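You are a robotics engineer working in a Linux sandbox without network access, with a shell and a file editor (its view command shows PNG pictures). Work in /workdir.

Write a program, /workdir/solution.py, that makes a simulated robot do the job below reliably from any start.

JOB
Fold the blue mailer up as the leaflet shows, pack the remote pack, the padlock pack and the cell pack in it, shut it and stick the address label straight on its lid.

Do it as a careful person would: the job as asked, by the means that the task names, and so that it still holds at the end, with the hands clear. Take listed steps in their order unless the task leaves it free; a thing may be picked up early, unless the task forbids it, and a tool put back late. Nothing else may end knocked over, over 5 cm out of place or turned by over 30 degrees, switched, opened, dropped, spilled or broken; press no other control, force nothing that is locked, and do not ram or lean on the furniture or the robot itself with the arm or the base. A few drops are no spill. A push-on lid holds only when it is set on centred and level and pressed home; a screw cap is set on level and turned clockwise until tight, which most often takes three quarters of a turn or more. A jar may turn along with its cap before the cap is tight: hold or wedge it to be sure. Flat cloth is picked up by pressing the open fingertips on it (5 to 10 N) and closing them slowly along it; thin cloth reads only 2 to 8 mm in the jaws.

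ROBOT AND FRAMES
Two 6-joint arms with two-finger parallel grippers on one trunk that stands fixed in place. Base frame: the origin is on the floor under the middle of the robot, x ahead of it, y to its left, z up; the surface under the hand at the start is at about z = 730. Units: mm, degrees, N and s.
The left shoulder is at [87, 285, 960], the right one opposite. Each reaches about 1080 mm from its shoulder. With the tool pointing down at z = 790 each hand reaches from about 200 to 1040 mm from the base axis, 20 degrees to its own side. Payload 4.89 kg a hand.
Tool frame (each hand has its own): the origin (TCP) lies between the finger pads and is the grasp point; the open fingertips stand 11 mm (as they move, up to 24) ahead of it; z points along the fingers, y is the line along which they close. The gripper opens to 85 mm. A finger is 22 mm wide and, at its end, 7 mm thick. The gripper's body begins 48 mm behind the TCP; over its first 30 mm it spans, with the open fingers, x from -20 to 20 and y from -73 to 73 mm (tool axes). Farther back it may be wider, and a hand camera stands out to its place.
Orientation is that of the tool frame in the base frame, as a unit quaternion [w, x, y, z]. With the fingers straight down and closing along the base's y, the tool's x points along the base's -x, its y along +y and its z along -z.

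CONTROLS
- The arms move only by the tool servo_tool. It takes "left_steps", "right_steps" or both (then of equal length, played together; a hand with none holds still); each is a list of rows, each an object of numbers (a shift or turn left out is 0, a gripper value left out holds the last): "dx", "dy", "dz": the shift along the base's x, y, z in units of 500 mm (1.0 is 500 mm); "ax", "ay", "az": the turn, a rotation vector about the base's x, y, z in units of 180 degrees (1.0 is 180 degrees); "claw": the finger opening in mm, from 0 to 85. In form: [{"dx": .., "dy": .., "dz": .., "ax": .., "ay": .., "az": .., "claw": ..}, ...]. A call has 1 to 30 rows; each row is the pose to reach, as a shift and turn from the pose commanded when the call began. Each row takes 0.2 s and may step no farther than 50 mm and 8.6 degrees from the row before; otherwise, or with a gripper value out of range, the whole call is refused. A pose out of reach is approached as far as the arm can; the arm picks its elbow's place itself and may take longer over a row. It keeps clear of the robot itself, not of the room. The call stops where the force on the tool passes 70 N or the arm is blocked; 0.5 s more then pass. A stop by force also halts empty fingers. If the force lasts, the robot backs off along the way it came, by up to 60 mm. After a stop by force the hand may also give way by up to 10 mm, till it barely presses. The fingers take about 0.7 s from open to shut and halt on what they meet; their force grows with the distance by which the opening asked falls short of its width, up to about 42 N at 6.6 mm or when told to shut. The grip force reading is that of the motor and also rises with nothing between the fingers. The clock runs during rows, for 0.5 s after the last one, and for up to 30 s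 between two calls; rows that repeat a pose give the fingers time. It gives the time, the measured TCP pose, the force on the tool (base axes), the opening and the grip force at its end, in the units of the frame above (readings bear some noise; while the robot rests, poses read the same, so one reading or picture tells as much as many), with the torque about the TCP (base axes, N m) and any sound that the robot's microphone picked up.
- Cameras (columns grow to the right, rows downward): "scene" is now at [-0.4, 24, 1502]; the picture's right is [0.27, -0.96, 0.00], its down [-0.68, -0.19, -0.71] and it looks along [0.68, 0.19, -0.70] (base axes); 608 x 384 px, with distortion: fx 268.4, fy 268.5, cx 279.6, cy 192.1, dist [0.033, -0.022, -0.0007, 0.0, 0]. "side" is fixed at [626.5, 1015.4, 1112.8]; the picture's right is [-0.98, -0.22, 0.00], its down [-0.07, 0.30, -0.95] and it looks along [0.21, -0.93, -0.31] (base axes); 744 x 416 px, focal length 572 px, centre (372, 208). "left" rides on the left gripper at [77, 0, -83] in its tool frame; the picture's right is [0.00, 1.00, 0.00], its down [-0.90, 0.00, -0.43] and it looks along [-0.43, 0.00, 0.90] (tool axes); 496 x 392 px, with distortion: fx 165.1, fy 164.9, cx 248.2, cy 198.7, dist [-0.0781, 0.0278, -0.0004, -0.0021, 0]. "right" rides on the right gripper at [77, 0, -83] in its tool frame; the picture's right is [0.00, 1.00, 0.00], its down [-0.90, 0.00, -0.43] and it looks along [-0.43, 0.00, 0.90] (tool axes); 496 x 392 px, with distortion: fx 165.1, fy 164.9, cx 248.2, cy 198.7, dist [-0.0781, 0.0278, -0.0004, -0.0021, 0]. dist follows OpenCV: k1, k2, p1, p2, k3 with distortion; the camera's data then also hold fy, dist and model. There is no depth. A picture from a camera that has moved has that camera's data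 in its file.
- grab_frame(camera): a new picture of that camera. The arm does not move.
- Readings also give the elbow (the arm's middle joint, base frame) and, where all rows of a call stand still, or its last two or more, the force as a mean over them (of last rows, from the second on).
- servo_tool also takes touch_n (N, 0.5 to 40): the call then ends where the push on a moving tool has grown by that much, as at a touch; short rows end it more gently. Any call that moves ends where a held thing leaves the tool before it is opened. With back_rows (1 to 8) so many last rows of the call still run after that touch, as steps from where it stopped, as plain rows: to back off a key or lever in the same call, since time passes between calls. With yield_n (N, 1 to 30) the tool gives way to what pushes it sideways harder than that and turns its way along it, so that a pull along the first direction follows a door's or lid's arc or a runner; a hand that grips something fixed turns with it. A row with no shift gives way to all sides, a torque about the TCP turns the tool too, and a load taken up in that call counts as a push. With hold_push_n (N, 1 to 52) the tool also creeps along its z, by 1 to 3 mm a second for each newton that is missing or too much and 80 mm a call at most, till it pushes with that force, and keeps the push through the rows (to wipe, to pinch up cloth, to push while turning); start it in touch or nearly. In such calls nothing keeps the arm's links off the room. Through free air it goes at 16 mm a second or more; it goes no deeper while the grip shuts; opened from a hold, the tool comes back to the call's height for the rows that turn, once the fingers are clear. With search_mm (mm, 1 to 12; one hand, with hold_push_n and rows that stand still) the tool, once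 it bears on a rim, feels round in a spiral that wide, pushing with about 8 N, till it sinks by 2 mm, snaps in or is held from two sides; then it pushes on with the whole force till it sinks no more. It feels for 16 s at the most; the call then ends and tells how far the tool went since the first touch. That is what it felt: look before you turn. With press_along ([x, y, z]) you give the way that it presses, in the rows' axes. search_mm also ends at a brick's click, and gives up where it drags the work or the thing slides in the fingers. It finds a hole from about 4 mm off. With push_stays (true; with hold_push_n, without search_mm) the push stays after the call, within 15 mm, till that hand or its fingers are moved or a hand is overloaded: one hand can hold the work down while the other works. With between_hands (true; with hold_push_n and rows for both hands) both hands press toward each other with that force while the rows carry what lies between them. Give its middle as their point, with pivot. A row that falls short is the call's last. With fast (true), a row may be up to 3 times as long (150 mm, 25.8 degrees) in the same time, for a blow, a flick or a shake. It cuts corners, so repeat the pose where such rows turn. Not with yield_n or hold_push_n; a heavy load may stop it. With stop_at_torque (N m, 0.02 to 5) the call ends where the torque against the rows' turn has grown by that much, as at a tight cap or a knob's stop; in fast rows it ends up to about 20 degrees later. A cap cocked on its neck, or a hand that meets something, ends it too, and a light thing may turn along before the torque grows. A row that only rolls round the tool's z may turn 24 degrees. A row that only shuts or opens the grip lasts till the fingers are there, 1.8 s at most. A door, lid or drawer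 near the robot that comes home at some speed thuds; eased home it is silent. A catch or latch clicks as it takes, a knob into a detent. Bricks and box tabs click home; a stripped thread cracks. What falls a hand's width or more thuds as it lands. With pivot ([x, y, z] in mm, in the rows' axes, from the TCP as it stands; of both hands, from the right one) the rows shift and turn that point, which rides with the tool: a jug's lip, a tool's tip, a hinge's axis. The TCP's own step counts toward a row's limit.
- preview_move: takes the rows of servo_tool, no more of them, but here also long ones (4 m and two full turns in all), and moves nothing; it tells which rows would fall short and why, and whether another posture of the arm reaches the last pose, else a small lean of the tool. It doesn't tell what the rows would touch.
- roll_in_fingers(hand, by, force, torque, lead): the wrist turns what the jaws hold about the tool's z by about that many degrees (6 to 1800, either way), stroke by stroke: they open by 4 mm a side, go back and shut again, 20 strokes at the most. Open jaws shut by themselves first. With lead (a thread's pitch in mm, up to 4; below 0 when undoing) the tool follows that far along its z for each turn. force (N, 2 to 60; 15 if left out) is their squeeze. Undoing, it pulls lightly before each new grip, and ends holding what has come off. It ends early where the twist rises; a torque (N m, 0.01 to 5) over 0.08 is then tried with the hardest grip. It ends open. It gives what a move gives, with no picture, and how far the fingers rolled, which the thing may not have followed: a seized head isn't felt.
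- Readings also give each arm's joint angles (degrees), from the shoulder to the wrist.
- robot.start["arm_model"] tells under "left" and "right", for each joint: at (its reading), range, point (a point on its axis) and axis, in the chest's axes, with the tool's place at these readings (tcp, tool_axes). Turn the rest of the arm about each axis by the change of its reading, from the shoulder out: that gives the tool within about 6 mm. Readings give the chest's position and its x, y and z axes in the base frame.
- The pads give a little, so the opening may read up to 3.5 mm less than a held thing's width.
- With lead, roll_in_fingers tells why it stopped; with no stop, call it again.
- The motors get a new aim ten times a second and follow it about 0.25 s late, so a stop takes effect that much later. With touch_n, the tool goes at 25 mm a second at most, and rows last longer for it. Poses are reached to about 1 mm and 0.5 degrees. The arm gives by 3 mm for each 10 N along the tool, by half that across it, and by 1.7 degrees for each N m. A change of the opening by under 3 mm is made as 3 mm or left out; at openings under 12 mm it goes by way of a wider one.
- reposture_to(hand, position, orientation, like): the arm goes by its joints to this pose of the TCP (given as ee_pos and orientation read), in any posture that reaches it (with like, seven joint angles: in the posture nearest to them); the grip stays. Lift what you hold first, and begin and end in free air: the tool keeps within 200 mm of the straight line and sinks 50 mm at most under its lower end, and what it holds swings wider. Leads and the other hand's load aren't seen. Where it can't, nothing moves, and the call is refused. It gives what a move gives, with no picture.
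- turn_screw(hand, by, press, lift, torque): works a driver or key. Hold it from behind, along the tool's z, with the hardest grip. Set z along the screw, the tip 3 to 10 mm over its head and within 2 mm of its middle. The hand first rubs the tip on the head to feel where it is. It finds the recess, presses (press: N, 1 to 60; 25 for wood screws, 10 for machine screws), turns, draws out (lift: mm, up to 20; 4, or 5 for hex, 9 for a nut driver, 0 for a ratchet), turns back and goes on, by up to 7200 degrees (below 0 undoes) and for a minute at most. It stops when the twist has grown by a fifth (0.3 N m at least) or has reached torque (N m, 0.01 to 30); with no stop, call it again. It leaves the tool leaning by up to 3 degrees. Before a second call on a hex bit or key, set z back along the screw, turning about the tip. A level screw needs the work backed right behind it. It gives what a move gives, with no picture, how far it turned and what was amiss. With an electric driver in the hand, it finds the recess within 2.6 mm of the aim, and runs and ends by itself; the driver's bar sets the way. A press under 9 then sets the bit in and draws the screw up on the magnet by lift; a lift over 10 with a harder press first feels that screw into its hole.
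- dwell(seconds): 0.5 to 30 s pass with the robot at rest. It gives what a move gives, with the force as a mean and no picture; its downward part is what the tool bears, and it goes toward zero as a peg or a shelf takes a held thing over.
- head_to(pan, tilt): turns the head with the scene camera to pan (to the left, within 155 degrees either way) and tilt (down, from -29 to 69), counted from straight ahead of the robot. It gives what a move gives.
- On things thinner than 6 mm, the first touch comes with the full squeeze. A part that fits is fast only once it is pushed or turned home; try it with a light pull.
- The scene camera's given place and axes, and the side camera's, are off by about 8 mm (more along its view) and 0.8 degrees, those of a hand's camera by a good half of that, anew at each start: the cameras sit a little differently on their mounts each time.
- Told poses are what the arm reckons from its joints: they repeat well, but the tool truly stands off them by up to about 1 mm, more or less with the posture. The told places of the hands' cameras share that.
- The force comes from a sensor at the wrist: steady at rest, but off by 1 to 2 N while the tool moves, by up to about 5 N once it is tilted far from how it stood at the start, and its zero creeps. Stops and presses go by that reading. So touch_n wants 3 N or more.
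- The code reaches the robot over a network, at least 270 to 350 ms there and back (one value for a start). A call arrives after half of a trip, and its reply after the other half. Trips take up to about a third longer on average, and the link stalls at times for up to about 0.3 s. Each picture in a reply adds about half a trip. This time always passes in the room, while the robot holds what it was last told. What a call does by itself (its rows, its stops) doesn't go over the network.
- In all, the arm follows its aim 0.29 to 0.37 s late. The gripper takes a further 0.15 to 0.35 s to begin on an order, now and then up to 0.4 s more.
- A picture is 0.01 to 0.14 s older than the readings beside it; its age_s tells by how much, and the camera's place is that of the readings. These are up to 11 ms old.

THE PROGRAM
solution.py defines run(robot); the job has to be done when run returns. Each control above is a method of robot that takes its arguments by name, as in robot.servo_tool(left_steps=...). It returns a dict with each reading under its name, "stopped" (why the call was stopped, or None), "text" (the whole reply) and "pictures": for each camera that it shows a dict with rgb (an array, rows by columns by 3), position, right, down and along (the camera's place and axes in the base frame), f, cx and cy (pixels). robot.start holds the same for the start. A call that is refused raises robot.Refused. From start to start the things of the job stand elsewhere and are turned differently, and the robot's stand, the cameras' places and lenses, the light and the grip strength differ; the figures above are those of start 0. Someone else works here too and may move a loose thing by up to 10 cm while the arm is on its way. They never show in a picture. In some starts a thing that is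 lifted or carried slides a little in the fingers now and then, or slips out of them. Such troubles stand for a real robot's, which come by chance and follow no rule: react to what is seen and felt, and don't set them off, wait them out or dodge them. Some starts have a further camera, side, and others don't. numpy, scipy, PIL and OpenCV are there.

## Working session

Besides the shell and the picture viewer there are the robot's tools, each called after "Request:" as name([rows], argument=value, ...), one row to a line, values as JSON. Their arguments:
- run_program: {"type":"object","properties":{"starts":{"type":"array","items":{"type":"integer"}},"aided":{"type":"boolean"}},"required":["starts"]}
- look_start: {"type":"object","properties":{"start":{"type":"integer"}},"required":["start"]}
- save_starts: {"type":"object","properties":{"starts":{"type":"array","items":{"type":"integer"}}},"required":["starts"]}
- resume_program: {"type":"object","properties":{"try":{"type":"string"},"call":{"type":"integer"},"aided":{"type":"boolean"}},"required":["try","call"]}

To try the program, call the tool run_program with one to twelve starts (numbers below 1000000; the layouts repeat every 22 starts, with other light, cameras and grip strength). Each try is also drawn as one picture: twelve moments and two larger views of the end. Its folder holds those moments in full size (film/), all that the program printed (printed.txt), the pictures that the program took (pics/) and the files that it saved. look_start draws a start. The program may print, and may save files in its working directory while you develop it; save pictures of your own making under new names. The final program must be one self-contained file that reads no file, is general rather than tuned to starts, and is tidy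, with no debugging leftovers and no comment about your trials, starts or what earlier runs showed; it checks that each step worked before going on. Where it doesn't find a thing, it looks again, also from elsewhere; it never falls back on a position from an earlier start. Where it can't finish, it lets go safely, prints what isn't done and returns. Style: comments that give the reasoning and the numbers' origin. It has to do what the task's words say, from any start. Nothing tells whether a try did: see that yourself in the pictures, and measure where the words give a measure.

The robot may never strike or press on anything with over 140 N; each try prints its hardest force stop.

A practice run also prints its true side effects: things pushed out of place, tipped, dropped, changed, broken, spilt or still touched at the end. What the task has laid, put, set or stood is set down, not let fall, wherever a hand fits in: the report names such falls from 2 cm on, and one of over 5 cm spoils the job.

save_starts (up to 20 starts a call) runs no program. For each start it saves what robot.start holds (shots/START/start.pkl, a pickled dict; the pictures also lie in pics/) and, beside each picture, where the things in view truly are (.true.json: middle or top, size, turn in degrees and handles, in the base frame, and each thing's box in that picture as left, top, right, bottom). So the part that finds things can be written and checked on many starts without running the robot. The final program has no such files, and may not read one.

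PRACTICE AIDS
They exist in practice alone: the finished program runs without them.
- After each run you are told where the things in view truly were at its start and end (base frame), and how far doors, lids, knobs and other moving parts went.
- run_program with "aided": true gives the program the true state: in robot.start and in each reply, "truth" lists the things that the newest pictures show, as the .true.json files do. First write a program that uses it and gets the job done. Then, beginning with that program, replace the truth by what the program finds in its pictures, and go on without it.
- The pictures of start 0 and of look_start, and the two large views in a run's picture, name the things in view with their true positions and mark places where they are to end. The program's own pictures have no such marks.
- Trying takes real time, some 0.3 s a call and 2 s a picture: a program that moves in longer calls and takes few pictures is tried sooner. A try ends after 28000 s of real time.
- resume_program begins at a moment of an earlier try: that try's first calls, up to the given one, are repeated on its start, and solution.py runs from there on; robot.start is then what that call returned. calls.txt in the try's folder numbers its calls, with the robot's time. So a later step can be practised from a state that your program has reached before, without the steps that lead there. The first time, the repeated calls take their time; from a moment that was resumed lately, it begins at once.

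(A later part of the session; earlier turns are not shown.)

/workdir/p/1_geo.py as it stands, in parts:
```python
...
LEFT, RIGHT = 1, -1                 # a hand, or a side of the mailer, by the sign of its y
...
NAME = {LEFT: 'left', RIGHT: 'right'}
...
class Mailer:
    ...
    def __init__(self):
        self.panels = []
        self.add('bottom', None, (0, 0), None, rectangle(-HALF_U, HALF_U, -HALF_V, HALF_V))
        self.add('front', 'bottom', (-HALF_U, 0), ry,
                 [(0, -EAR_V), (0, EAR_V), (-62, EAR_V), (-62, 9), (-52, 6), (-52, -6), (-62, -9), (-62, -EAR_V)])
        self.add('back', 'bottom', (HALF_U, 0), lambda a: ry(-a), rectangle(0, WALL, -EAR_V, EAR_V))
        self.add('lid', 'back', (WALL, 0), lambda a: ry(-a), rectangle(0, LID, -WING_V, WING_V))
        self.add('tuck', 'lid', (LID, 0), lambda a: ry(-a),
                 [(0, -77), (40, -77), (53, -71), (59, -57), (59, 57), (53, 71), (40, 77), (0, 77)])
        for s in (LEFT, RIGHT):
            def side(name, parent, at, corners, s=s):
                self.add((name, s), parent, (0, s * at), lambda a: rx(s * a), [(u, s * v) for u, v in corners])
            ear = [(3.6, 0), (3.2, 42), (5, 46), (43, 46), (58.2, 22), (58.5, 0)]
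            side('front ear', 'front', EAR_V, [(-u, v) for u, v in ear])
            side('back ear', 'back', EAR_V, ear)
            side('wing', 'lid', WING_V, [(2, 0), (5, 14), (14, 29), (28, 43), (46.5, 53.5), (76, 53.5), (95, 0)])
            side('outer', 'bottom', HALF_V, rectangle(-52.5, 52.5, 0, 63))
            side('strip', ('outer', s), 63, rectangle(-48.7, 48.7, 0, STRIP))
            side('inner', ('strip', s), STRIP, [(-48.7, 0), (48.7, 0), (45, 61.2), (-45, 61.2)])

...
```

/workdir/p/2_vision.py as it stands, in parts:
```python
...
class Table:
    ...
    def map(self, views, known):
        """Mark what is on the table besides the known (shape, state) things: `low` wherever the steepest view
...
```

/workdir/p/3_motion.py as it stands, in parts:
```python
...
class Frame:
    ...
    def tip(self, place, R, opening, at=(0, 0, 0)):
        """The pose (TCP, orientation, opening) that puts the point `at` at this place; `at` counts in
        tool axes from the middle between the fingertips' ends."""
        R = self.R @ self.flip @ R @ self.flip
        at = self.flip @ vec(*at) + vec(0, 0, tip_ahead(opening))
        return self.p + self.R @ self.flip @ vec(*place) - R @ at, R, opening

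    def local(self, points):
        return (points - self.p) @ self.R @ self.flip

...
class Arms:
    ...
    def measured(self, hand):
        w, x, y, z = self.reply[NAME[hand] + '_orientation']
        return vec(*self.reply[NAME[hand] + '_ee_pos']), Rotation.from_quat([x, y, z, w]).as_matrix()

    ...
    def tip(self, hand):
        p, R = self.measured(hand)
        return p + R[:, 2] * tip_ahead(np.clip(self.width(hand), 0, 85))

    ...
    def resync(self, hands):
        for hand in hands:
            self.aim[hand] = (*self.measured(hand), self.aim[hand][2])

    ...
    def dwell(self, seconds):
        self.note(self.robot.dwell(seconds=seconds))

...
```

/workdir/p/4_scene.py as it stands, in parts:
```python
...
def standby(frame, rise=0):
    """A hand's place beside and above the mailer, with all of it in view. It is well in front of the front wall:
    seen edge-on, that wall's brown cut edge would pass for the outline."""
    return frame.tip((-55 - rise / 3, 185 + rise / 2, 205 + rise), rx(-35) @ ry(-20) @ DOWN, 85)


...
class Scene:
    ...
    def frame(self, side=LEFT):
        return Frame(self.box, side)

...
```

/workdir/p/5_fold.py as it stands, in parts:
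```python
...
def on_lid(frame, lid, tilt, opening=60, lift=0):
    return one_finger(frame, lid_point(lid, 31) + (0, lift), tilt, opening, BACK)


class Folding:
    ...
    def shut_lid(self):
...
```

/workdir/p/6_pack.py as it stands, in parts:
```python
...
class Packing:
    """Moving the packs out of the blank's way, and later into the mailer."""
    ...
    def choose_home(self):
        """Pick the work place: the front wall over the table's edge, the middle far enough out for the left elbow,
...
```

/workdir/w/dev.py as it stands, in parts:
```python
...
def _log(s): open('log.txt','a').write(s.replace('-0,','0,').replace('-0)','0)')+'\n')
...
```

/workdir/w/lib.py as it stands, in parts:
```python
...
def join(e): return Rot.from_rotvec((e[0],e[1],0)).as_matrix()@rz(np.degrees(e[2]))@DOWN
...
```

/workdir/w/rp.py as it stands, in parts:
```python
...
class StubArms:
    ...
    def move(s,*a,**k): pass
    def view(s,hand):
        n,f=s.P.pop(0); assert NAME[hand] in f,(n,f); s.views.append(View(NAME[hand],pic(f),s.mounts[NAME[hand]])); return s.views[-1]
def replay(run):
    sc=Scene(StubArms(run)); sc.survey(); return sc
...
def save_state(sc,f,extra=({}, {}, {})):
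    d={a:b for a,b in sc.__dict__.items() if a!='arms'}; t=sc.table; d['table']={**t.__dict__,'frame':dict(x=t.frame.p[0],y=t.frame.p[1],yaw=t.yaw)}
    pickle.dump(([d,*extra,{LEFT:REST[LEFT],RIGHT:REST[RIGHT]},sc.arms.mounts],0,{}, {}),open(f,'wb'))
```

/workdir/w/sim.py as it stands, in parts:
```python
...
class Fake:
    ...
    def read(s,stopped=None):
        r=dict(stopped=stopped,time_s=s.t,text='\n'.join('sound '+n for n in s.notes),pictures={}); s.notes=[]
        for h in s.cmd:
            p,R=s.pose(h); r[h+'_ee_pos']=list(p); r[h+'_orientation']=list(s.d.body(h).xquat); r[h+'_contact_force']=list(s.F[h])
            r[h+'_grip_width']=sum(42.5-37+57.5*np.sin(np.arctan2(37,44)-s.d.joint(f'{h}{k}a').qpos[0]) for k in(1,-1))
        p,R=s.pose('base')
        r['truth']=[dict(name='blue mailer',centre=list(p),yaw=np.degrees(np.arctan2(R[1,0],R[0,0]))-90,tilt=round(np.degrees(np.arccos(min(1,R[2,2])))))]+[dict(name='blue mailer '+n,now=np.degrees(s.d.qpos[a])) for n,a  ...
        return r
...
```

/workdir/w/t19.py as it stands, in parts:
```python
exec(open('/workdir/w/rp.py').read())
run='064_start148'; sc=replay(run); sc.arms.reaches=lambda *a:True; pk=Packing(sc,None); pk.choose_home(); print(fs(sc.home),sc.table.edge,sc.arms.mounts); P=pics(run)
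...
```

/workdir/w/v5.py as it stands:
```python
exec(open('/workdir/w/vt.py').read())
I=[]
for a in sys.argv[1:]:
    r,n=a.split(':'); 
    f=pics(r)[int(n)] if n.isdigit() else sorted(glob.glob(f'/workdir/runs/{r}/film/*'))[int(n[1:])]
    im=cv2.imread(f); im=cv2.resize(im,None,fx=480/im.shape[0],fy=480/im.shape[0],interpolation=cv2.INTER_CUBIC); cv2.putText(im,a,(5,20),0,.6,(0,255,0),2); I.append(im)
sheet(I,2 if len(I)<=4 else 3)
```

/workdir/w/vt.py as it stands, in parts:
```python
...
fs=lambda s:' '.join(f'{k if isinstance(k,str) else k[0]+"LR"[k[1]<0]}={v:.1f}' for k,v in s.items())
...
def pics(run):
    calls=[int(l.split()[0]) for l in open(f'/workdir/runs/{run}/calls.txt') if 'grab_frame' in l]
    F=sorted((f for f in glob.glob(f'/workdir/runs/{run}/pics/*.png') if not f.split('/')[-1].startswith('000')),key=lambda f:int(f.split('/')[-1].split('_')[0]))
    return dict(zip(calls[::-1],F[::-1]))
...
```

View /workdir/w/m.jpg

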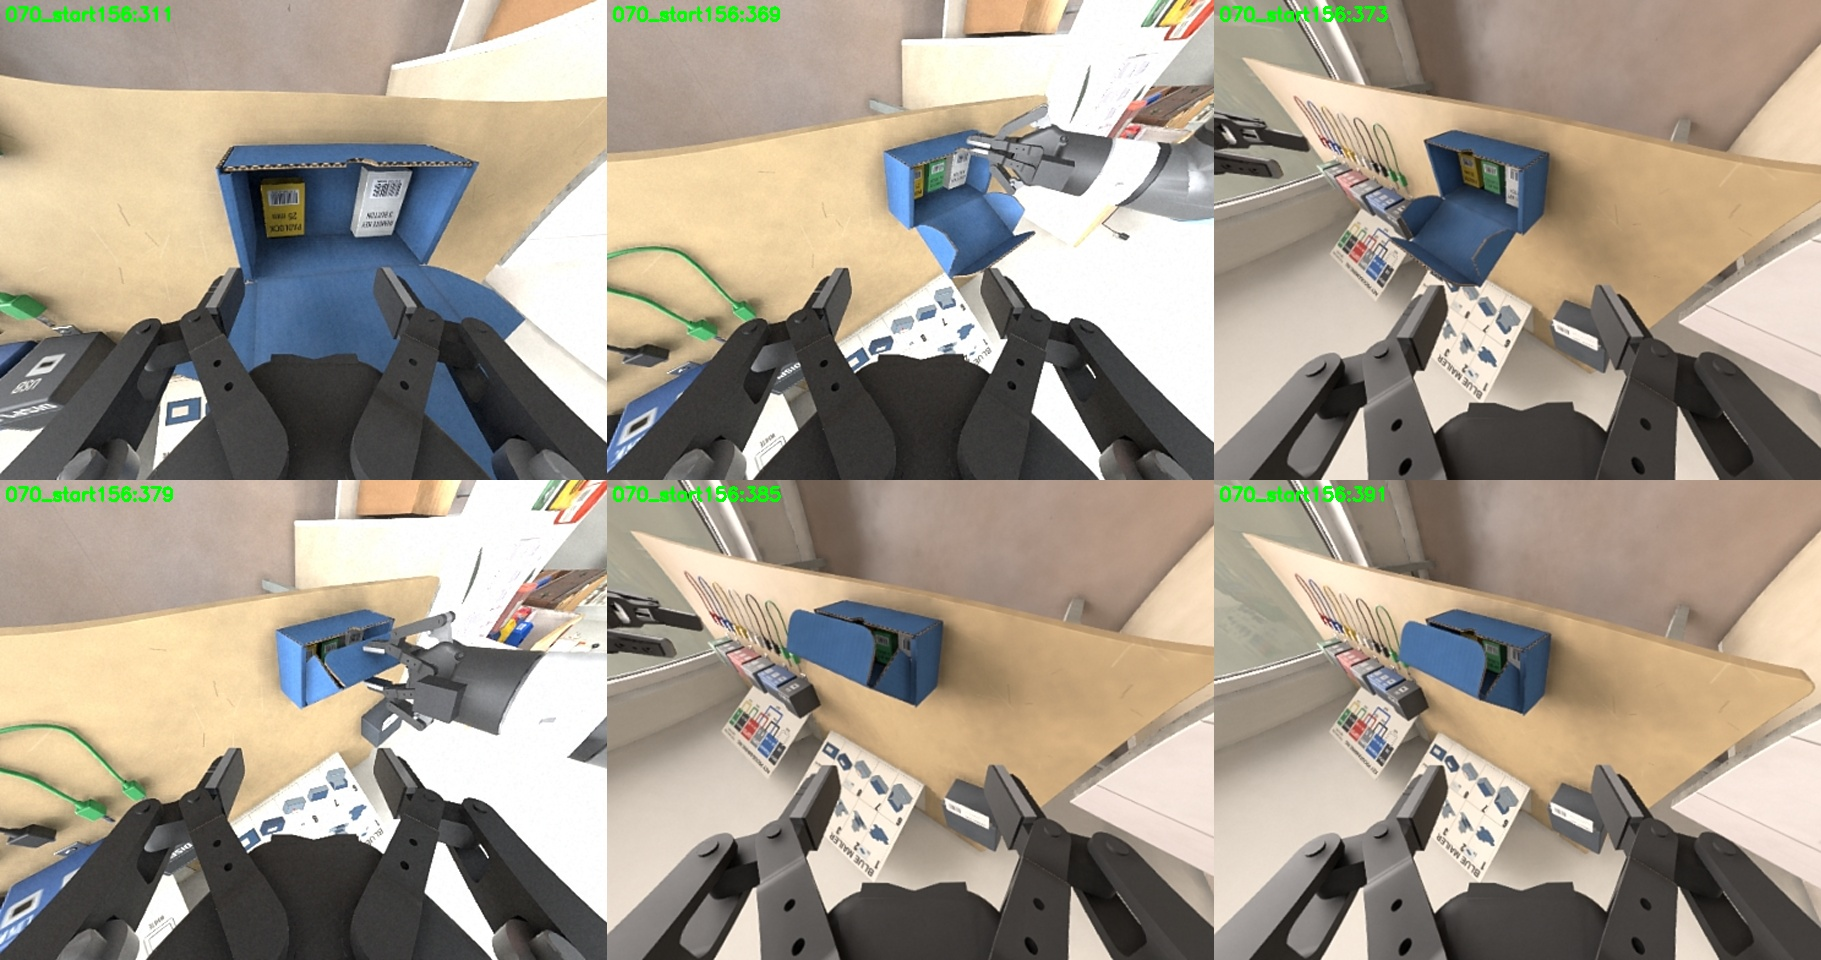

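```bash
cd /workdir && python w/v5.py 070_start172:313 070_start172:371 070_start172:375 070_start172:381 070_start172:388 070_start172:399; cat w/rp.py; sed -n 372,386p runs/070_start156/calls.txt | tr '\n' ';'; echo;  sed -n 374,400p runs/070_start172/calls.txt | tr '\n' ';'
```

```text
exec(open('/workdir/w/vt.py').read())
class StubRobot:
    def __init__(s,run): s.start={'pictures':{c:pic(f'/workdir/runs/{run}/pics/000_{c}.png') for c in('scene','left','right')}}
class StubArms:
    def __init__(s,run):
        s.robot=StubRobot(run); s.P=sorted(pics(run).items()); s.mounts={k:np.zeros(6) for k in('left','right','scene')}; s.views=[]
    def move(s,*a,**k): pass
    def view(s,hand):
        n,f=s.P.pop(0); assert NAME[hand] in f,(n,f); s.views.append(View(NAME[hand],pic(f),s.mounts[NAME[hand]])); return s.views[-1]
def replay(run):
    sc=Scene(StubArms(run)); sc.survey(); return sc
def mapim(sc,k=2):
    tb=sc.table; im=np.zeros(tb.low.shape+(3,),np.uint8); im[tb.low]=(90,90,90); im[tb.tall]=(200,200,200); im[tb.under(MAILER,sc.box)]=(255,100,0)
    for n,s in sc.packs.items(): im[tb.under(PACKS[n][0],s)]=(0,200,255)
    return cv2.resize(im,None,fx=k,fy=k,interpolation=cv2.INTER_NEAREST)[::-1,::-1].copy()
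def save_state(sc,f,extra=({}, {}, {})):
    d={a:b for a,b in sc.__dict__.items() if a!='arms'}; t=sc.table; d['table']={**t.__dict__,'frame':dict(x=t.frame.p[0],y=t.frame.p[1],yaw=t.yaw)}
    pickle.dump(([d,*extra,{LEFT:REST[LEFT],RIGHT:REST[RIGHT]},sc.arms.mounts],0,{}, {}),open(f,'wb'))
372 733.7 s servo_tool;373 734.1 s grab_frame;374 739.3 s servo_tool;375 741.8 s servo_tool;376 744.5 s servo_tool;377 747.3 s servo_tool;378 748.5 s servo_tool;379 748.8 s grab_frame;380 752.6 s servo_tool;381 754.1 s servo_tool;382 756.5 s servo_tool;383 757.8 s servo_tool;384 761.6 s servo_tool;385 761.9 s grab_frame;386 764.0 s servo_tool;
374 729.6 s servo_tool;375 729.9 s grab_frame;376 734.8 s servo_tool;377 737.5 s servo_tool;378 740.3 s servo_tool;379 743.1 s servo_tool;380 744.2 s servo_tool;381 744.6 s grab_frame;382 747.7 s servo_tool;383 749.3 s servo_tool;384 752.4 s servo_tool;385 753.6 s servo_tool;386 755.1 s servo_tool;387 758.9 s servo_tool;388 759.2 s grab_frame;389 761.2 s servo_tool;390 763.8 s servo_tool;391 765.4 s servo_tool;392 770.7 s servo_tool;393 772.9 s servo_tool;394 773.2 s grab_frame;395 780.5 s servo_tool;396 783.2 s servo_tool;397 784.5 s servo_tool;398 788.3 s servo_tool;399 788.7 s grab_frame;400 790.7 s servo_tool;
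```

View /workdir/w/m.jpg

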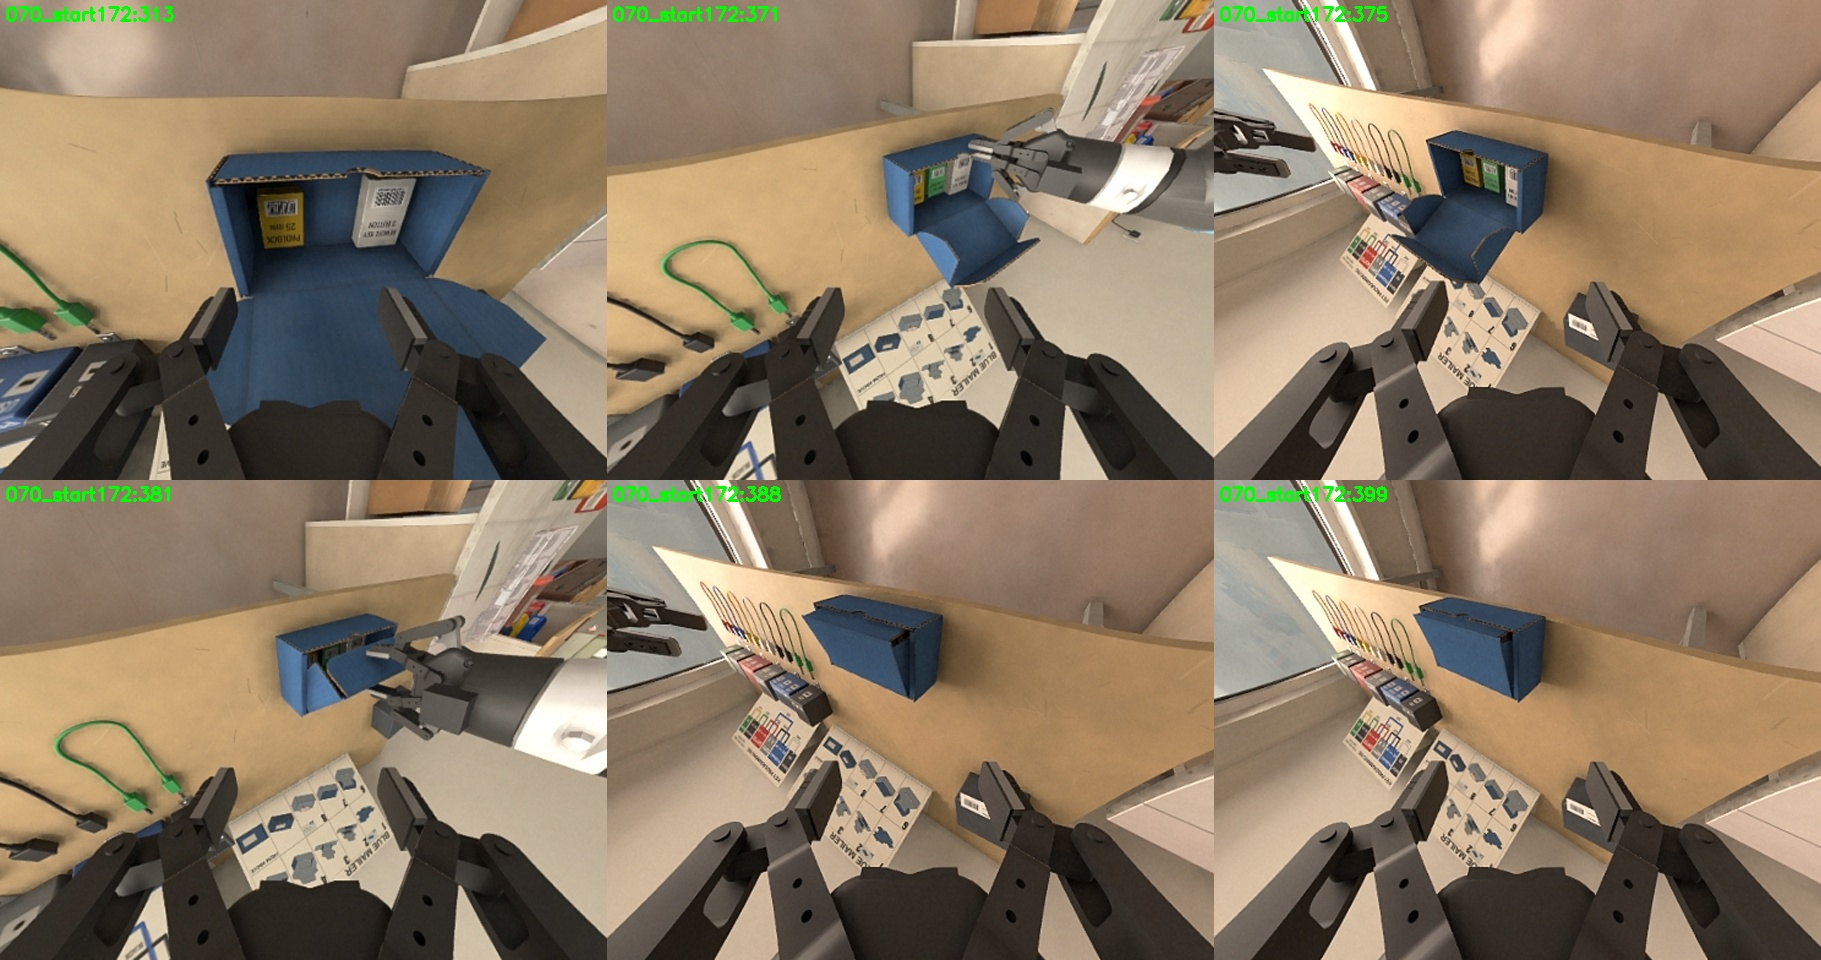

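```bash
cd /workdir && sed -n 1,75p p/1_geo.py | grep -nE "^[A-Z_, ]+ =|^PACKS|Block" ; grep -n "BERTHS =" -A4 -B6 p/6_pack.py; grep -n "PACKS =" -A5 p/*.py; cat > w/t20.py <<'E'
exec(open('/workdir/w/rp.py').read())
run=sys.argv[1]; sc=replay(run); sc.arms.reaches=lambda *a:True; pk=Packing(sc,None); pk.choose_home(); print(fs(sc.home),sc.table.edge,sc.arms.mounts)
sc.box={**sc.home,'front':90,'back':89.5,'lid':-22,'tuck':75}
for s in NAME: sc.box.update({('outer',s):90,('strip',s):88,('inner',s):92,('front ear',s):90,('back ear',s):90,('wing',s):90})
sc.packs={}
save_state(sc,f'/workdir/w/s{run[-3:]}.pk',({'held':dict(sc.box),'done':{RIGHT,LEFT,'tuck',('wing',LEFT),('wing',RIGHT)}},{},{}))
E
python w/t20.py 070_start156 & python w/t20.py 070_start172; wait
cat > w/x.py <<'E'
FINE=('Lw','Rw')
def CUSTOM(scene,folding,packing,labelling):
    arms=scene.arms; self=folding
    arms.aim={h:standby(scene.frame(h)) for h in NAME}; arms.resync(NAME)
    _m=arms.move
    def mv(hand,way,*a,**k):
        if hand==LEFT and isinstance(way,list) and len(way)>=5 and scene.box['lid']>40:
            for p in way: r=_m(hand,p,*a,**k); arms.view(RIGHT)
            return r
        r=_m(hand,way,*a,**k); arms.view(RIGHT); return r
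    arms.move=mv
    self.shut_lid()
CALL=371
E
w/build dev "RESUME=('/workdir/w/s156.pk',9)
$(cat w/x.py)"
```

```text
20:TABLE = 730.0                       # height of the table top, from the task
21:DOWN = np.diag([-1.0, 1.0, -1.0])   # fingers down, closing along y, camera on the robot's side
22:MIRROR = np.diag([1.0, -1.0, 1.0])
23:LEFT, RIGHT = 1, -1                 # a hand, or a side of the mailer, by the sign of its y
24:FRONT, BACK = -1, 1
25:NAME = {LEFT: 'left', RIGHT: 'right'}
1-
2-
3-# ---------------------------------------------------------------- packing
4-
5-# Across the mailer, where each pack is set down and where it is then pushed to. The fingers' links keep the
6-# hand from the side walls. The outer packs end within 74 mm of the middle, as the wings come down at 77.5.
7:BERTHS = {'remote pack': (28, 50), 'padlock pack': (-28, -53), 'cell pack': (-2, -2)}
8-LOW, HIGH = 26, 78      # a carried pack's foot: over the other packs, over the mailer's rim
9-TILT = 12               # the hand leans this far toward the robot, to clear the raised lid
10-
11-# Where the right hand passes lower than a pack's top while it folds (u0, u1, v0, v1)
p/2_vision.py:334:PACKS = {'remote pack': (Block(76, 46, 18), 'white'),       # sizes measured on the things
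p/2_vision.py-335-         'padlock pack': (Block(58, 40, 17), 'yellow'),
p/2_vision.py-336-         'cell pack': (Block(54, 36, 16), 'green')}
p/2_vision.py-337-LABEL = Block(44, 89, 0)
p/2_vision.py-338-FEEDER = 76.0       # height at which the feeder offers the label
x=690.0 y=215.0 yaw=0.0 598.6807100066055 {'left': array([-0.12, -3.1 , -2.46, -0.62,  0.18, -0.28]), 'right': array([-0.61, -3.24, -2.51,  0.21, -0.3 , -0.03]), 'scene': array([0., 0., 0., 0., 0., 0.])}
x=689.6 y=215.8 yaw=0.5 599.7942663881341 {'left': array([-0.4 , -3.69,  3.14, -0.44,  0.08, -0.21]), 'right': array([ -3.3 ,   4.08, -12.85,  -0.67,   0.27,  -0.4 ]), 'scene': array([0., 0., 0., 0., 0., 0.])}
```

Request:
resume_program(try="070_start156", call=371, aided=true)

```text
start 156: the program ran to its end; ended at 786 s after 44 calls; force stops 0; side effects: none; picture: runs/071_start156/film.png
truly, at the start (base frame, mm): blue mailer middle [773.0, 171.0, 731.0], turned -91.0 degrees; remote pack middle [723.0, -89.0, 739.0], turned -84.0 degrees; blue mailer inside top [777.0, 171.0, 733.0], turned -91.0 degrees; padlock pack middle [910.0, 0.0, 738.0], turned 45.0 degrees; cell pack middle [658.0, 10.0, 738.0], turned -90.0 degrees; address label middle [926.0, 446.0, 806.0], turned -72.0 degrees; blue mailer left front ear middle [694.0, 285.0, 731.0], turned to -0.0 degrees (shut 90.0, open 0.0); green lead middle [727.0, -170.0, 734.0]; blue mailer left inner wall middle [777.0, 365.0, 731.0], turned to -0.0 degrees (shut 90.0, open 0.0); blue mailer left wall top middle [776.0, 331.0, 731.0], turned to -0.0 degrees (shut 90.0, open 0.0); black lead middle [727.0, -275.0, 734.0]; blue mailer left outer wall middle [776.0, 296.0, 731.0], turned to -0.0 degrees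 (shut 90.0, open 0.0); blue mailer front wall middle [690.0, 173.0, 731.0], turned to 0.0 degrees (shut 90.0, open 0.0); blue mailer right inner wall middle [769.0, -23.0, 731.0], turned to -0.0 degrees (shut 90.0, open 0.0); blue mailer right front ear middle [689.0, 60.0, 731.0], turned to -0.0 degrees (shut 90.0, open 0.0); green plug middle [828.0, -144.0, 737.0], turned -90.0 degrees
truly, at the end (base frame, mm): blue mailer middle [688.0, 217.0, 731.0], turned -89.0 degrees; remote pack middle [692.0, 272.0, 742.0], turned -90.0 degrees; blue mailer inside top [692.0, 217.0, 733.0], turned -89.0 degrees; padlock pack middle [694.0, 163.0, 741.0], turned -88.0 degrees; cell pack middle [693.0, 215.0, 741.0], turned -89.0 degrees; address label middle [926.0, 446.0, 806.0], turned -72.0 degrees; blue mailer right wall top middle [690.0, 127.0, 794.0], turned to 91.2 degrees (shut 90.0, open 0.0); blue mailer left wall top middle [686.0, 307.0, 794.0], turned to 94.2 degrees (shut 90.0, open 0.0); blue mailer right front ear middle [660.0, 126.0, 762.0], turned to 89.4 degrees (shut 90.0, open 0.0); blue mailer left front ear middle [657.0, 306.0, 762.0], turned to 89.4 degrees (shut 90.0, open 0.0); blue mailer right outer wall middle [690.0, 123.0, 763.0], turned to 89.6 degrees (shut 90.0, open 0.0); blue mailer left outer wall middle [686.0, 310.0, 763.0], turned to 89.6 degrees (shut 90.0, open 0.0); blue mailer right lid wing middle [691.0, 136.0, 769.0], turned to 92.1 degrees (shut 90.0, open 0.0); blue mailer left lid wing middle [688.0, 298.0, 769.0], turned to 92.1 degrees (shut 90.0, open 0.0); blue mailer right inner wall middle [690.0, 131.0, 764.0], turned to 88.1 degrees (shut 90.0, open 0.0); blue mailer left inner wall middle [686.0, 303.0, 763.0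], turned to 85.2 degrees (shut 90.0, open 0.0)
truly, parts that move: blue mailer left front ear turns from 90 (shut) to 0 (open) degrees: -0 at the start, -0 to 171.2 on the way, 89.4 at the end; blue mailer left inner wall turns from 90 (shut) to 0 (open) degrees: -0 at the start, -0 to 104.1 on the way, 85.2 at the end; blue mailer left wall top turns from 90 (shut) to 0 (open) degrees: -0 at the start, -0 to 99.2 on the way, 94.2 at the end; blue mailer left outer wall turns from 90 (shut) to 0 (open) degrees: -0 at the start, -0 to 90.4 on the way, 89.6 at the end; blue mailer front wall turns from 90 (shut) to 0 (open) degrees: 0 at the start, 0 to 96.6 on the way, 89.2 at the end; blue mailer right inner wall turns from 90 (shut) to 0 (open) degrees: -0 at the start, -0 to 108.5 on the way, 88.1 at the end; blue mailer right front ear turns from 90 (shut) to 0 (open) degrees: -0 at the start, -0 to 172 on the way, 89.4 at the end; blue mailer back wall turns from 90 (shut) to 0 (open) degrees: -0 at the start, -0 to 148.4 on the way, 91.2 at the end
The mailer is folded, packed, shut and labelled.
```

```bash
cd /workdir; ls runs | tail -3; cat runs/071_start156/log.txt | cut -c1-220; cat runs/071_start156/printed.txt
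```

```text
070_start170
070_start172
071_start156
#372 view_from1 L(-55,185,205)w85 Lw=92.6 Rw=92.1 Ls=94 Rs=91 Lfe=89 Rfe=89 Lo=90 Ro=90 Li=85 Ri=88 rem(7,55,12,0,0) pad(8,-52,11,0,0) cell(7,-1,11,0,0) lab(238,228,76,18,0)
  look#374 0.92 err(1.3,-0.4,0.3) lid=-21/-999?
  look#374b 0.92 err(1.3,-0.4,0.3) lid=-21/-999?
#375 lead_lid14 L(104,0,179)w55 tuck=75 lid=-24 back=90 Lbe=90 Rbe=90
#377 lead_lid15 L(77,0,165)w55 tuck=97 lid=-14
#379 lead_lid17 L(18,0,145)w50 tuck=101 lid=18 front=90
#381 lead_lid18 L(-16,0,99)w44 tuck=117 lid=46
#383 view_from1 FL(0,0,4) R(-56,-185,205)w85 FR(1,3,-3)
  look#385 0.80 err(0.6,-0.5,0.2) lid=52/46
#386 lead_lid27 L(-21,1,92)w43 FR(1,3,-4) lid=52
#388 lead_lid27 L(-23,1,88)w42 FR(1,3,-4) lid=56
#390 lead_lid27 L(-25,0,84)w40 FR(1,3,-4) tuck=114 lid=61
#392 lead_lid27 L(-27,0,81)w38 FR(1,3,-4) STOP:in row 2 : the held thing left the tool tuck=110 lid=66
#393 lead_lid27 L(-27,0,81)w38 FR(1,3,-4)
#395 lead_lid27 L(-29,-1,79)w37 FR(1,3,-4) tuck=104 lid=70
#397 lead_lid27 L(-30,-1,76)w36 FR(1,3,-4) tuck=102 lid=74
#399 lead_lid30 L(-43,0,74)w60 FR(1,3,-4) M(-3,1,1,0,0) rem(2,54,12,-1,0) pad(3,-54,11,1,0) cell(2,-2,11,0,0)
#401 shut_lid13 L(-44,0,74)w60 FR(1,3,-4)
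#403 shut_lid13 L(-45,0,73)w60 FR(1,3,-3) lid=76
#405 shut_lid13 L(-46,0,72)w60 FR(1,3,-4) Lw=92.2 tuck=98 lid=81 pad(1,-53,11,1,0)
#407 shut_lid13 L(-47,0,68)w60 tuck=93 lid=86
#409 shut_lid13 L(-47,0,63)w60 FR(1,3,-4) tuck=88 lid=91
#411 shut_lid15 L(-47,0,126)w60 FR(1,3,-3)
#413 view_from1 L(-55,185,205)w85
  look#415 0.94 err(1.2,-0.6,0.6) lid=96/91?
== end call 415 t=785
The mailer is folded, packed, shut and labelled.
```

```bash
cd /workdir; cat > w/x.py <<'E'
FINE=('Lw','Rw','lid','tuck')
def CUSTOM(scene,folding,packing,labelling):
    arms=scene.arms; self=folding
    arms.aim={LEFT:(*arms.measured(LEFT),36),RIGHT:standby(scene.frame(RIGHT))}; arms.resync(NAME)
    _log(SPY.start['text'][:1500])
    scene.box.update(x=689.3,y=216.6,yaw=.9)
    arms.view(RIGHT); arms.view(LEFT); arms.dwell(.5); _log(str(SPY.A)); _log(str(SPY.box())); _log(str(scene.frame().local(arms.tip(LEFT))))
    frame=scene.frame()
    arms.move(LEFT, [on_lid(frame, 77, 15, opening) for opening in (45, 60)], wait=1); arms.view(RIGHT)
    for lid in (77, 80, 84, 88, 93):
        arms.move(LEFT,on_lid(frame, lid, np.interp(lid, [77, 86], [15, 0])),step=8); arms.view(RIGHT)
    arms.dwell(.5)
CALL=380
E
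w/build dev "RESUME=('/workdir/w/s156.pk',9)
$(cat w/x.py)"
```

```text
(no output)
```

Request:
resume_program(try="070_start156", call=380, aided=true)

```text
start 156: the program ran to its end; ended at 767 s after 16 calls; force stops 0; side effects: order box front is still touched; order box lid is still touched; order box flap is still touched; picture: runs/072_start156/film.png
truly, at the start (base frame, mm): blue mailer middle [773.0, 171.0, 731.0], turned -91.0 degrees; remote pack middle [723.0, -89.0, 739.0], turned -84.0 degrees; blue mailer inside top [777.0, 171.0, 733.0], turned -91.0 degrees; padlock pack middle [910.0, 0.0, 738.0], turned 45.0 degrees; cell pack middle [658.0, 10.0, 738.0], turned -90.0 degrees; address label middle [926.0, 446.0, 806.0], turned -72.0 degrees; blue mailer left front ear middle [694.0, 285.0, 731.0], turned to -0.0 degrees (shut 90.0, open 0.0); green lead middle [727.0, -170.0, 734.0]; blue mailer left inner wall middle [777.0, 365.0, 731.0], turned to -0.0 degrees (shut 90.0, open 0.0); blue mailer left wall top middle [776.0, 331.0, 731.0], turned to -0.0 degrees (shut 90.0, open 0.0); black lead middle [727.0, -275.0, 734.0]; blue mailer left outer wall middle [776.0, 296.0, 731.0], turned to -0.0 degrees (shut 90.0, open 0.0); blue mailer front wall middle [690.0, 173.0, 731.0], turned to 0.0 degrees (shut 90.0, open 0.0); blue mailer right inner wall middle [769.0, -23.0, 731.0], turned to -0.0 degrees (shut 90.0, open 0.0); blue mailer right front ear middle [689.0, 60.0, 731.0], turned to -0.0 degrees (shut 90.0, open 0.0); green plug middle [828.0, -144.0, 737.0], turned -90.0 degrees
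truly, at the end (base frame, mm): blue mailer middle [665.0, 217.0, 731.0], turned -90.0 degrees; remote pack middle [671.0, 271.0, 742.0], turned -91.0 degrees; padlock pack middle [671.0, 164.0, 741.0], turned -90.0 degrees; address label middle [926.0, 446.0, 806.0], turned -72.0 degrees; blue mailer lid middle [667.0, 217.0, 804.0], turned to 77.5 degrees (shut 90.0, open 0.0); blue mailer tuck flap middle [618.0, 217.0, 786.0], turned to 101.8 degrees (shut 90.0, open 0.0); blue mailer front wall middle [614.0, 217.0, 763.0], turned to 90.2 degrees (shut 90.0, open 0.0); blue mailer back wall middle [716.0, 217.0, 763.0], turned to 91.2 degrees (shut 90.0, open 0.0); blue mailer right lid wing middle [662.0, 135.0, 782.0], turned to 92.1 degrees (shut 90.0, open 0.0); blue mailer left lid wing middle [662.0, 297.0, 782.0], turned to 93.2 degrees (shut 90.0, open 0.0); blue mailer right wall top middle [665.0, 126.0, 794.0], turned to 91.2 degrees (shut 90.0, open 0.0); blue mailer left wall top middle [665.0, 307.0, 794.0], turned to 94.2 degrees (shut 90.0, open 0.0); blue mailer right inner wall middle [665.0, 130.0, 764.0], turned to 88.1 degrees (shut 90.0, open 0.0); blue mailer left inner wall middle [665.0, 303.0, 763.0], turned to 85.2 degrees (shut 90.0, open 0.0); blue mailer right front ear middle [637.0, 126.0, 761.0], turned to 89.5 degrees (shut 90.0, open 0.0); blue mailer left front ear middle [637.0, 307.0, 761.0], turned to 89.5 degrees (shut 90.0, open 0.0)
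truly, parts that move: blue mailer left front ear turns from 90 (shut) to 0 (open) degrees: -0 at the start, -0 to 89.5 on the way, 89.5 at the end; blue mailer left inner wall turns from 90 (shut) to 0 (open) degrees: -0 at the start, -0 to 85.2 on the way, 85.2 at the end; blue mailer left wall top turns from 90 (shut) to 0 (open) degrees: -0 at the start, -0 to 94.2 on the way, 94.2 at the end; blue mailer left outer wall turns from 90 (shut) to 0 (open) degrees: -0 at the start, -0 to 89.6 on the way, 89.6 at the end; blue mailer front wall turns from 90 (shut) to 0 (open) degrees: 0 at the start, 0 to 90.2 on the way, 90.2 at the end; blue mailer right inner wall turns from 90 (shut) to 0 (open) degrees: -0 at the start, -0 to 88.1 on the way, 88.1 at the end; blue mailer right front ear turns from 90 (shut) to 0 (open) degrees: -0 at the start, -0 to 89.5 on the way, 89.5 at the end; blue mailer left lid wing turns from 90 (shut) to 0 (open) degrees: 92.6 at the start, 92.6 to 93.2 on the way, 93.2 at the end
The mailer is folded, packed, shut and labelled.
```

```bash
cd /workdir && cat runs/072_start156/log.txt | cut -c1-420; python w/v5.py 072_start156:$(python - <<'E'
exec(open('/workdir/w/vt.py').read())
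print(' 072_start156:'.join(map(str,sorted(k for k in pics('072_start156'))[-8:][:3]+sorted(k for k in pics('072_start156'))[-3:])))
E
)
```

```text
time_s: 752.6
left_ee_pos: [653.9, 216.1, 828.7]
left_orientation: [0.102, 0.692, 0.707, 0.106]
left_contact_force: [1.2, -2.1, 2.0]
left_ft_torque: [0.08, -0.03, 0.06]
left_grip_width: 36.7
left_grip_force: 4.1
left_joint angles: [7.7, 28.3, 0.0, 112.2, 157.2, 92.6, -81.5]
left_elbow: [259.0, 386.0, 1334.0]
right_ee_pos: [637.4, 24.7, 943.7]
right_orientation: [0.161, 0.042, 0.939, 0.301]
right_contact_force: [0.3, 2.5, -3.4]
right_ft_torque: [-0.09, -0.21, -0.14]
right_grip_width: 85.1
right_grip_force: 0.1
right_joint angles: [18.8, 27.4, 0.0, 104.5, 164.4, 65.5, 31.3]
right_elbow: [243.0, -349.9, 1337.2]
left joints allow a turn about the tool's z of: [90.0, -250.0]
chest position: [-0.0, -0.1, 959.8]
chest axes: [[1.0, 0.0, 0.0001], [0.0, 1.0, 0.0], [-0.0001, 0.0, 1.0]]
head pan, tilt: [12.9, 43.7]
#383 CUSTOM5 tuck=108.7 lid=72.8 front=90 Rw=92.1 Lw=92.6 Rs=91 Ls=94 back=91 Rfe=89 Lfe=89 Ri=88 rem(4,55,12,-1,0) pad(5,-53,11,1,0) cell(5,-2,11,0,0) lab(240,226,76,17,0)
{'tuck': 108.7, 'lid': 72.8, 'front': 89.8, ('wing', -1): 92.1, ('wing', 1): 92.6, ('strip', -1): 91.3, ('strip', 1): 94.2, 'back': 91.2, ('front ear', -1): 89.4, ('front ear', 1): 89.4, ('inner', -1): 88.1}
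{'x': 689.0, 'y': 217.0, 'yaw': 1.0}
[-2.87313304e+01  1.95508007e-02  7.65417925e+01]
#384 CUSTOM7 L(-44,0,72)w61 tuck=102.2 lid=74.0 M(-6,0,1,-1,0) rem(0,55,12,-2,0) pad(-1,-53,11,-1,0) cell(0,-2,11,-1,0)
#386 CUSTOM9 L(-44,0,72)w61
#388 CUSTOM9 L(-45,0,72)w61 tuck=100.4 lid=77.1
#390 CUSTOM9 L(-44,0,74)w62 FL(2,-1,9) lid=77.4
#392 CUSTOM9 L(-43,0,75)w62 FL(6,0,15) tuck=100.1
#394 CUSTOM9 L(-44,0,65)w63 FL(2,1,10) tuck=101.8 Lw=93.1 Li=85 M(-24,1,1,-1,0) rem(-17,55,12,-2,0) pad(-19,-52,11,-1,0) cell(-18,-1,11,-1,0)
#396 CUSTOM10 FL(2,0,10)
== end call 396 t=767
```

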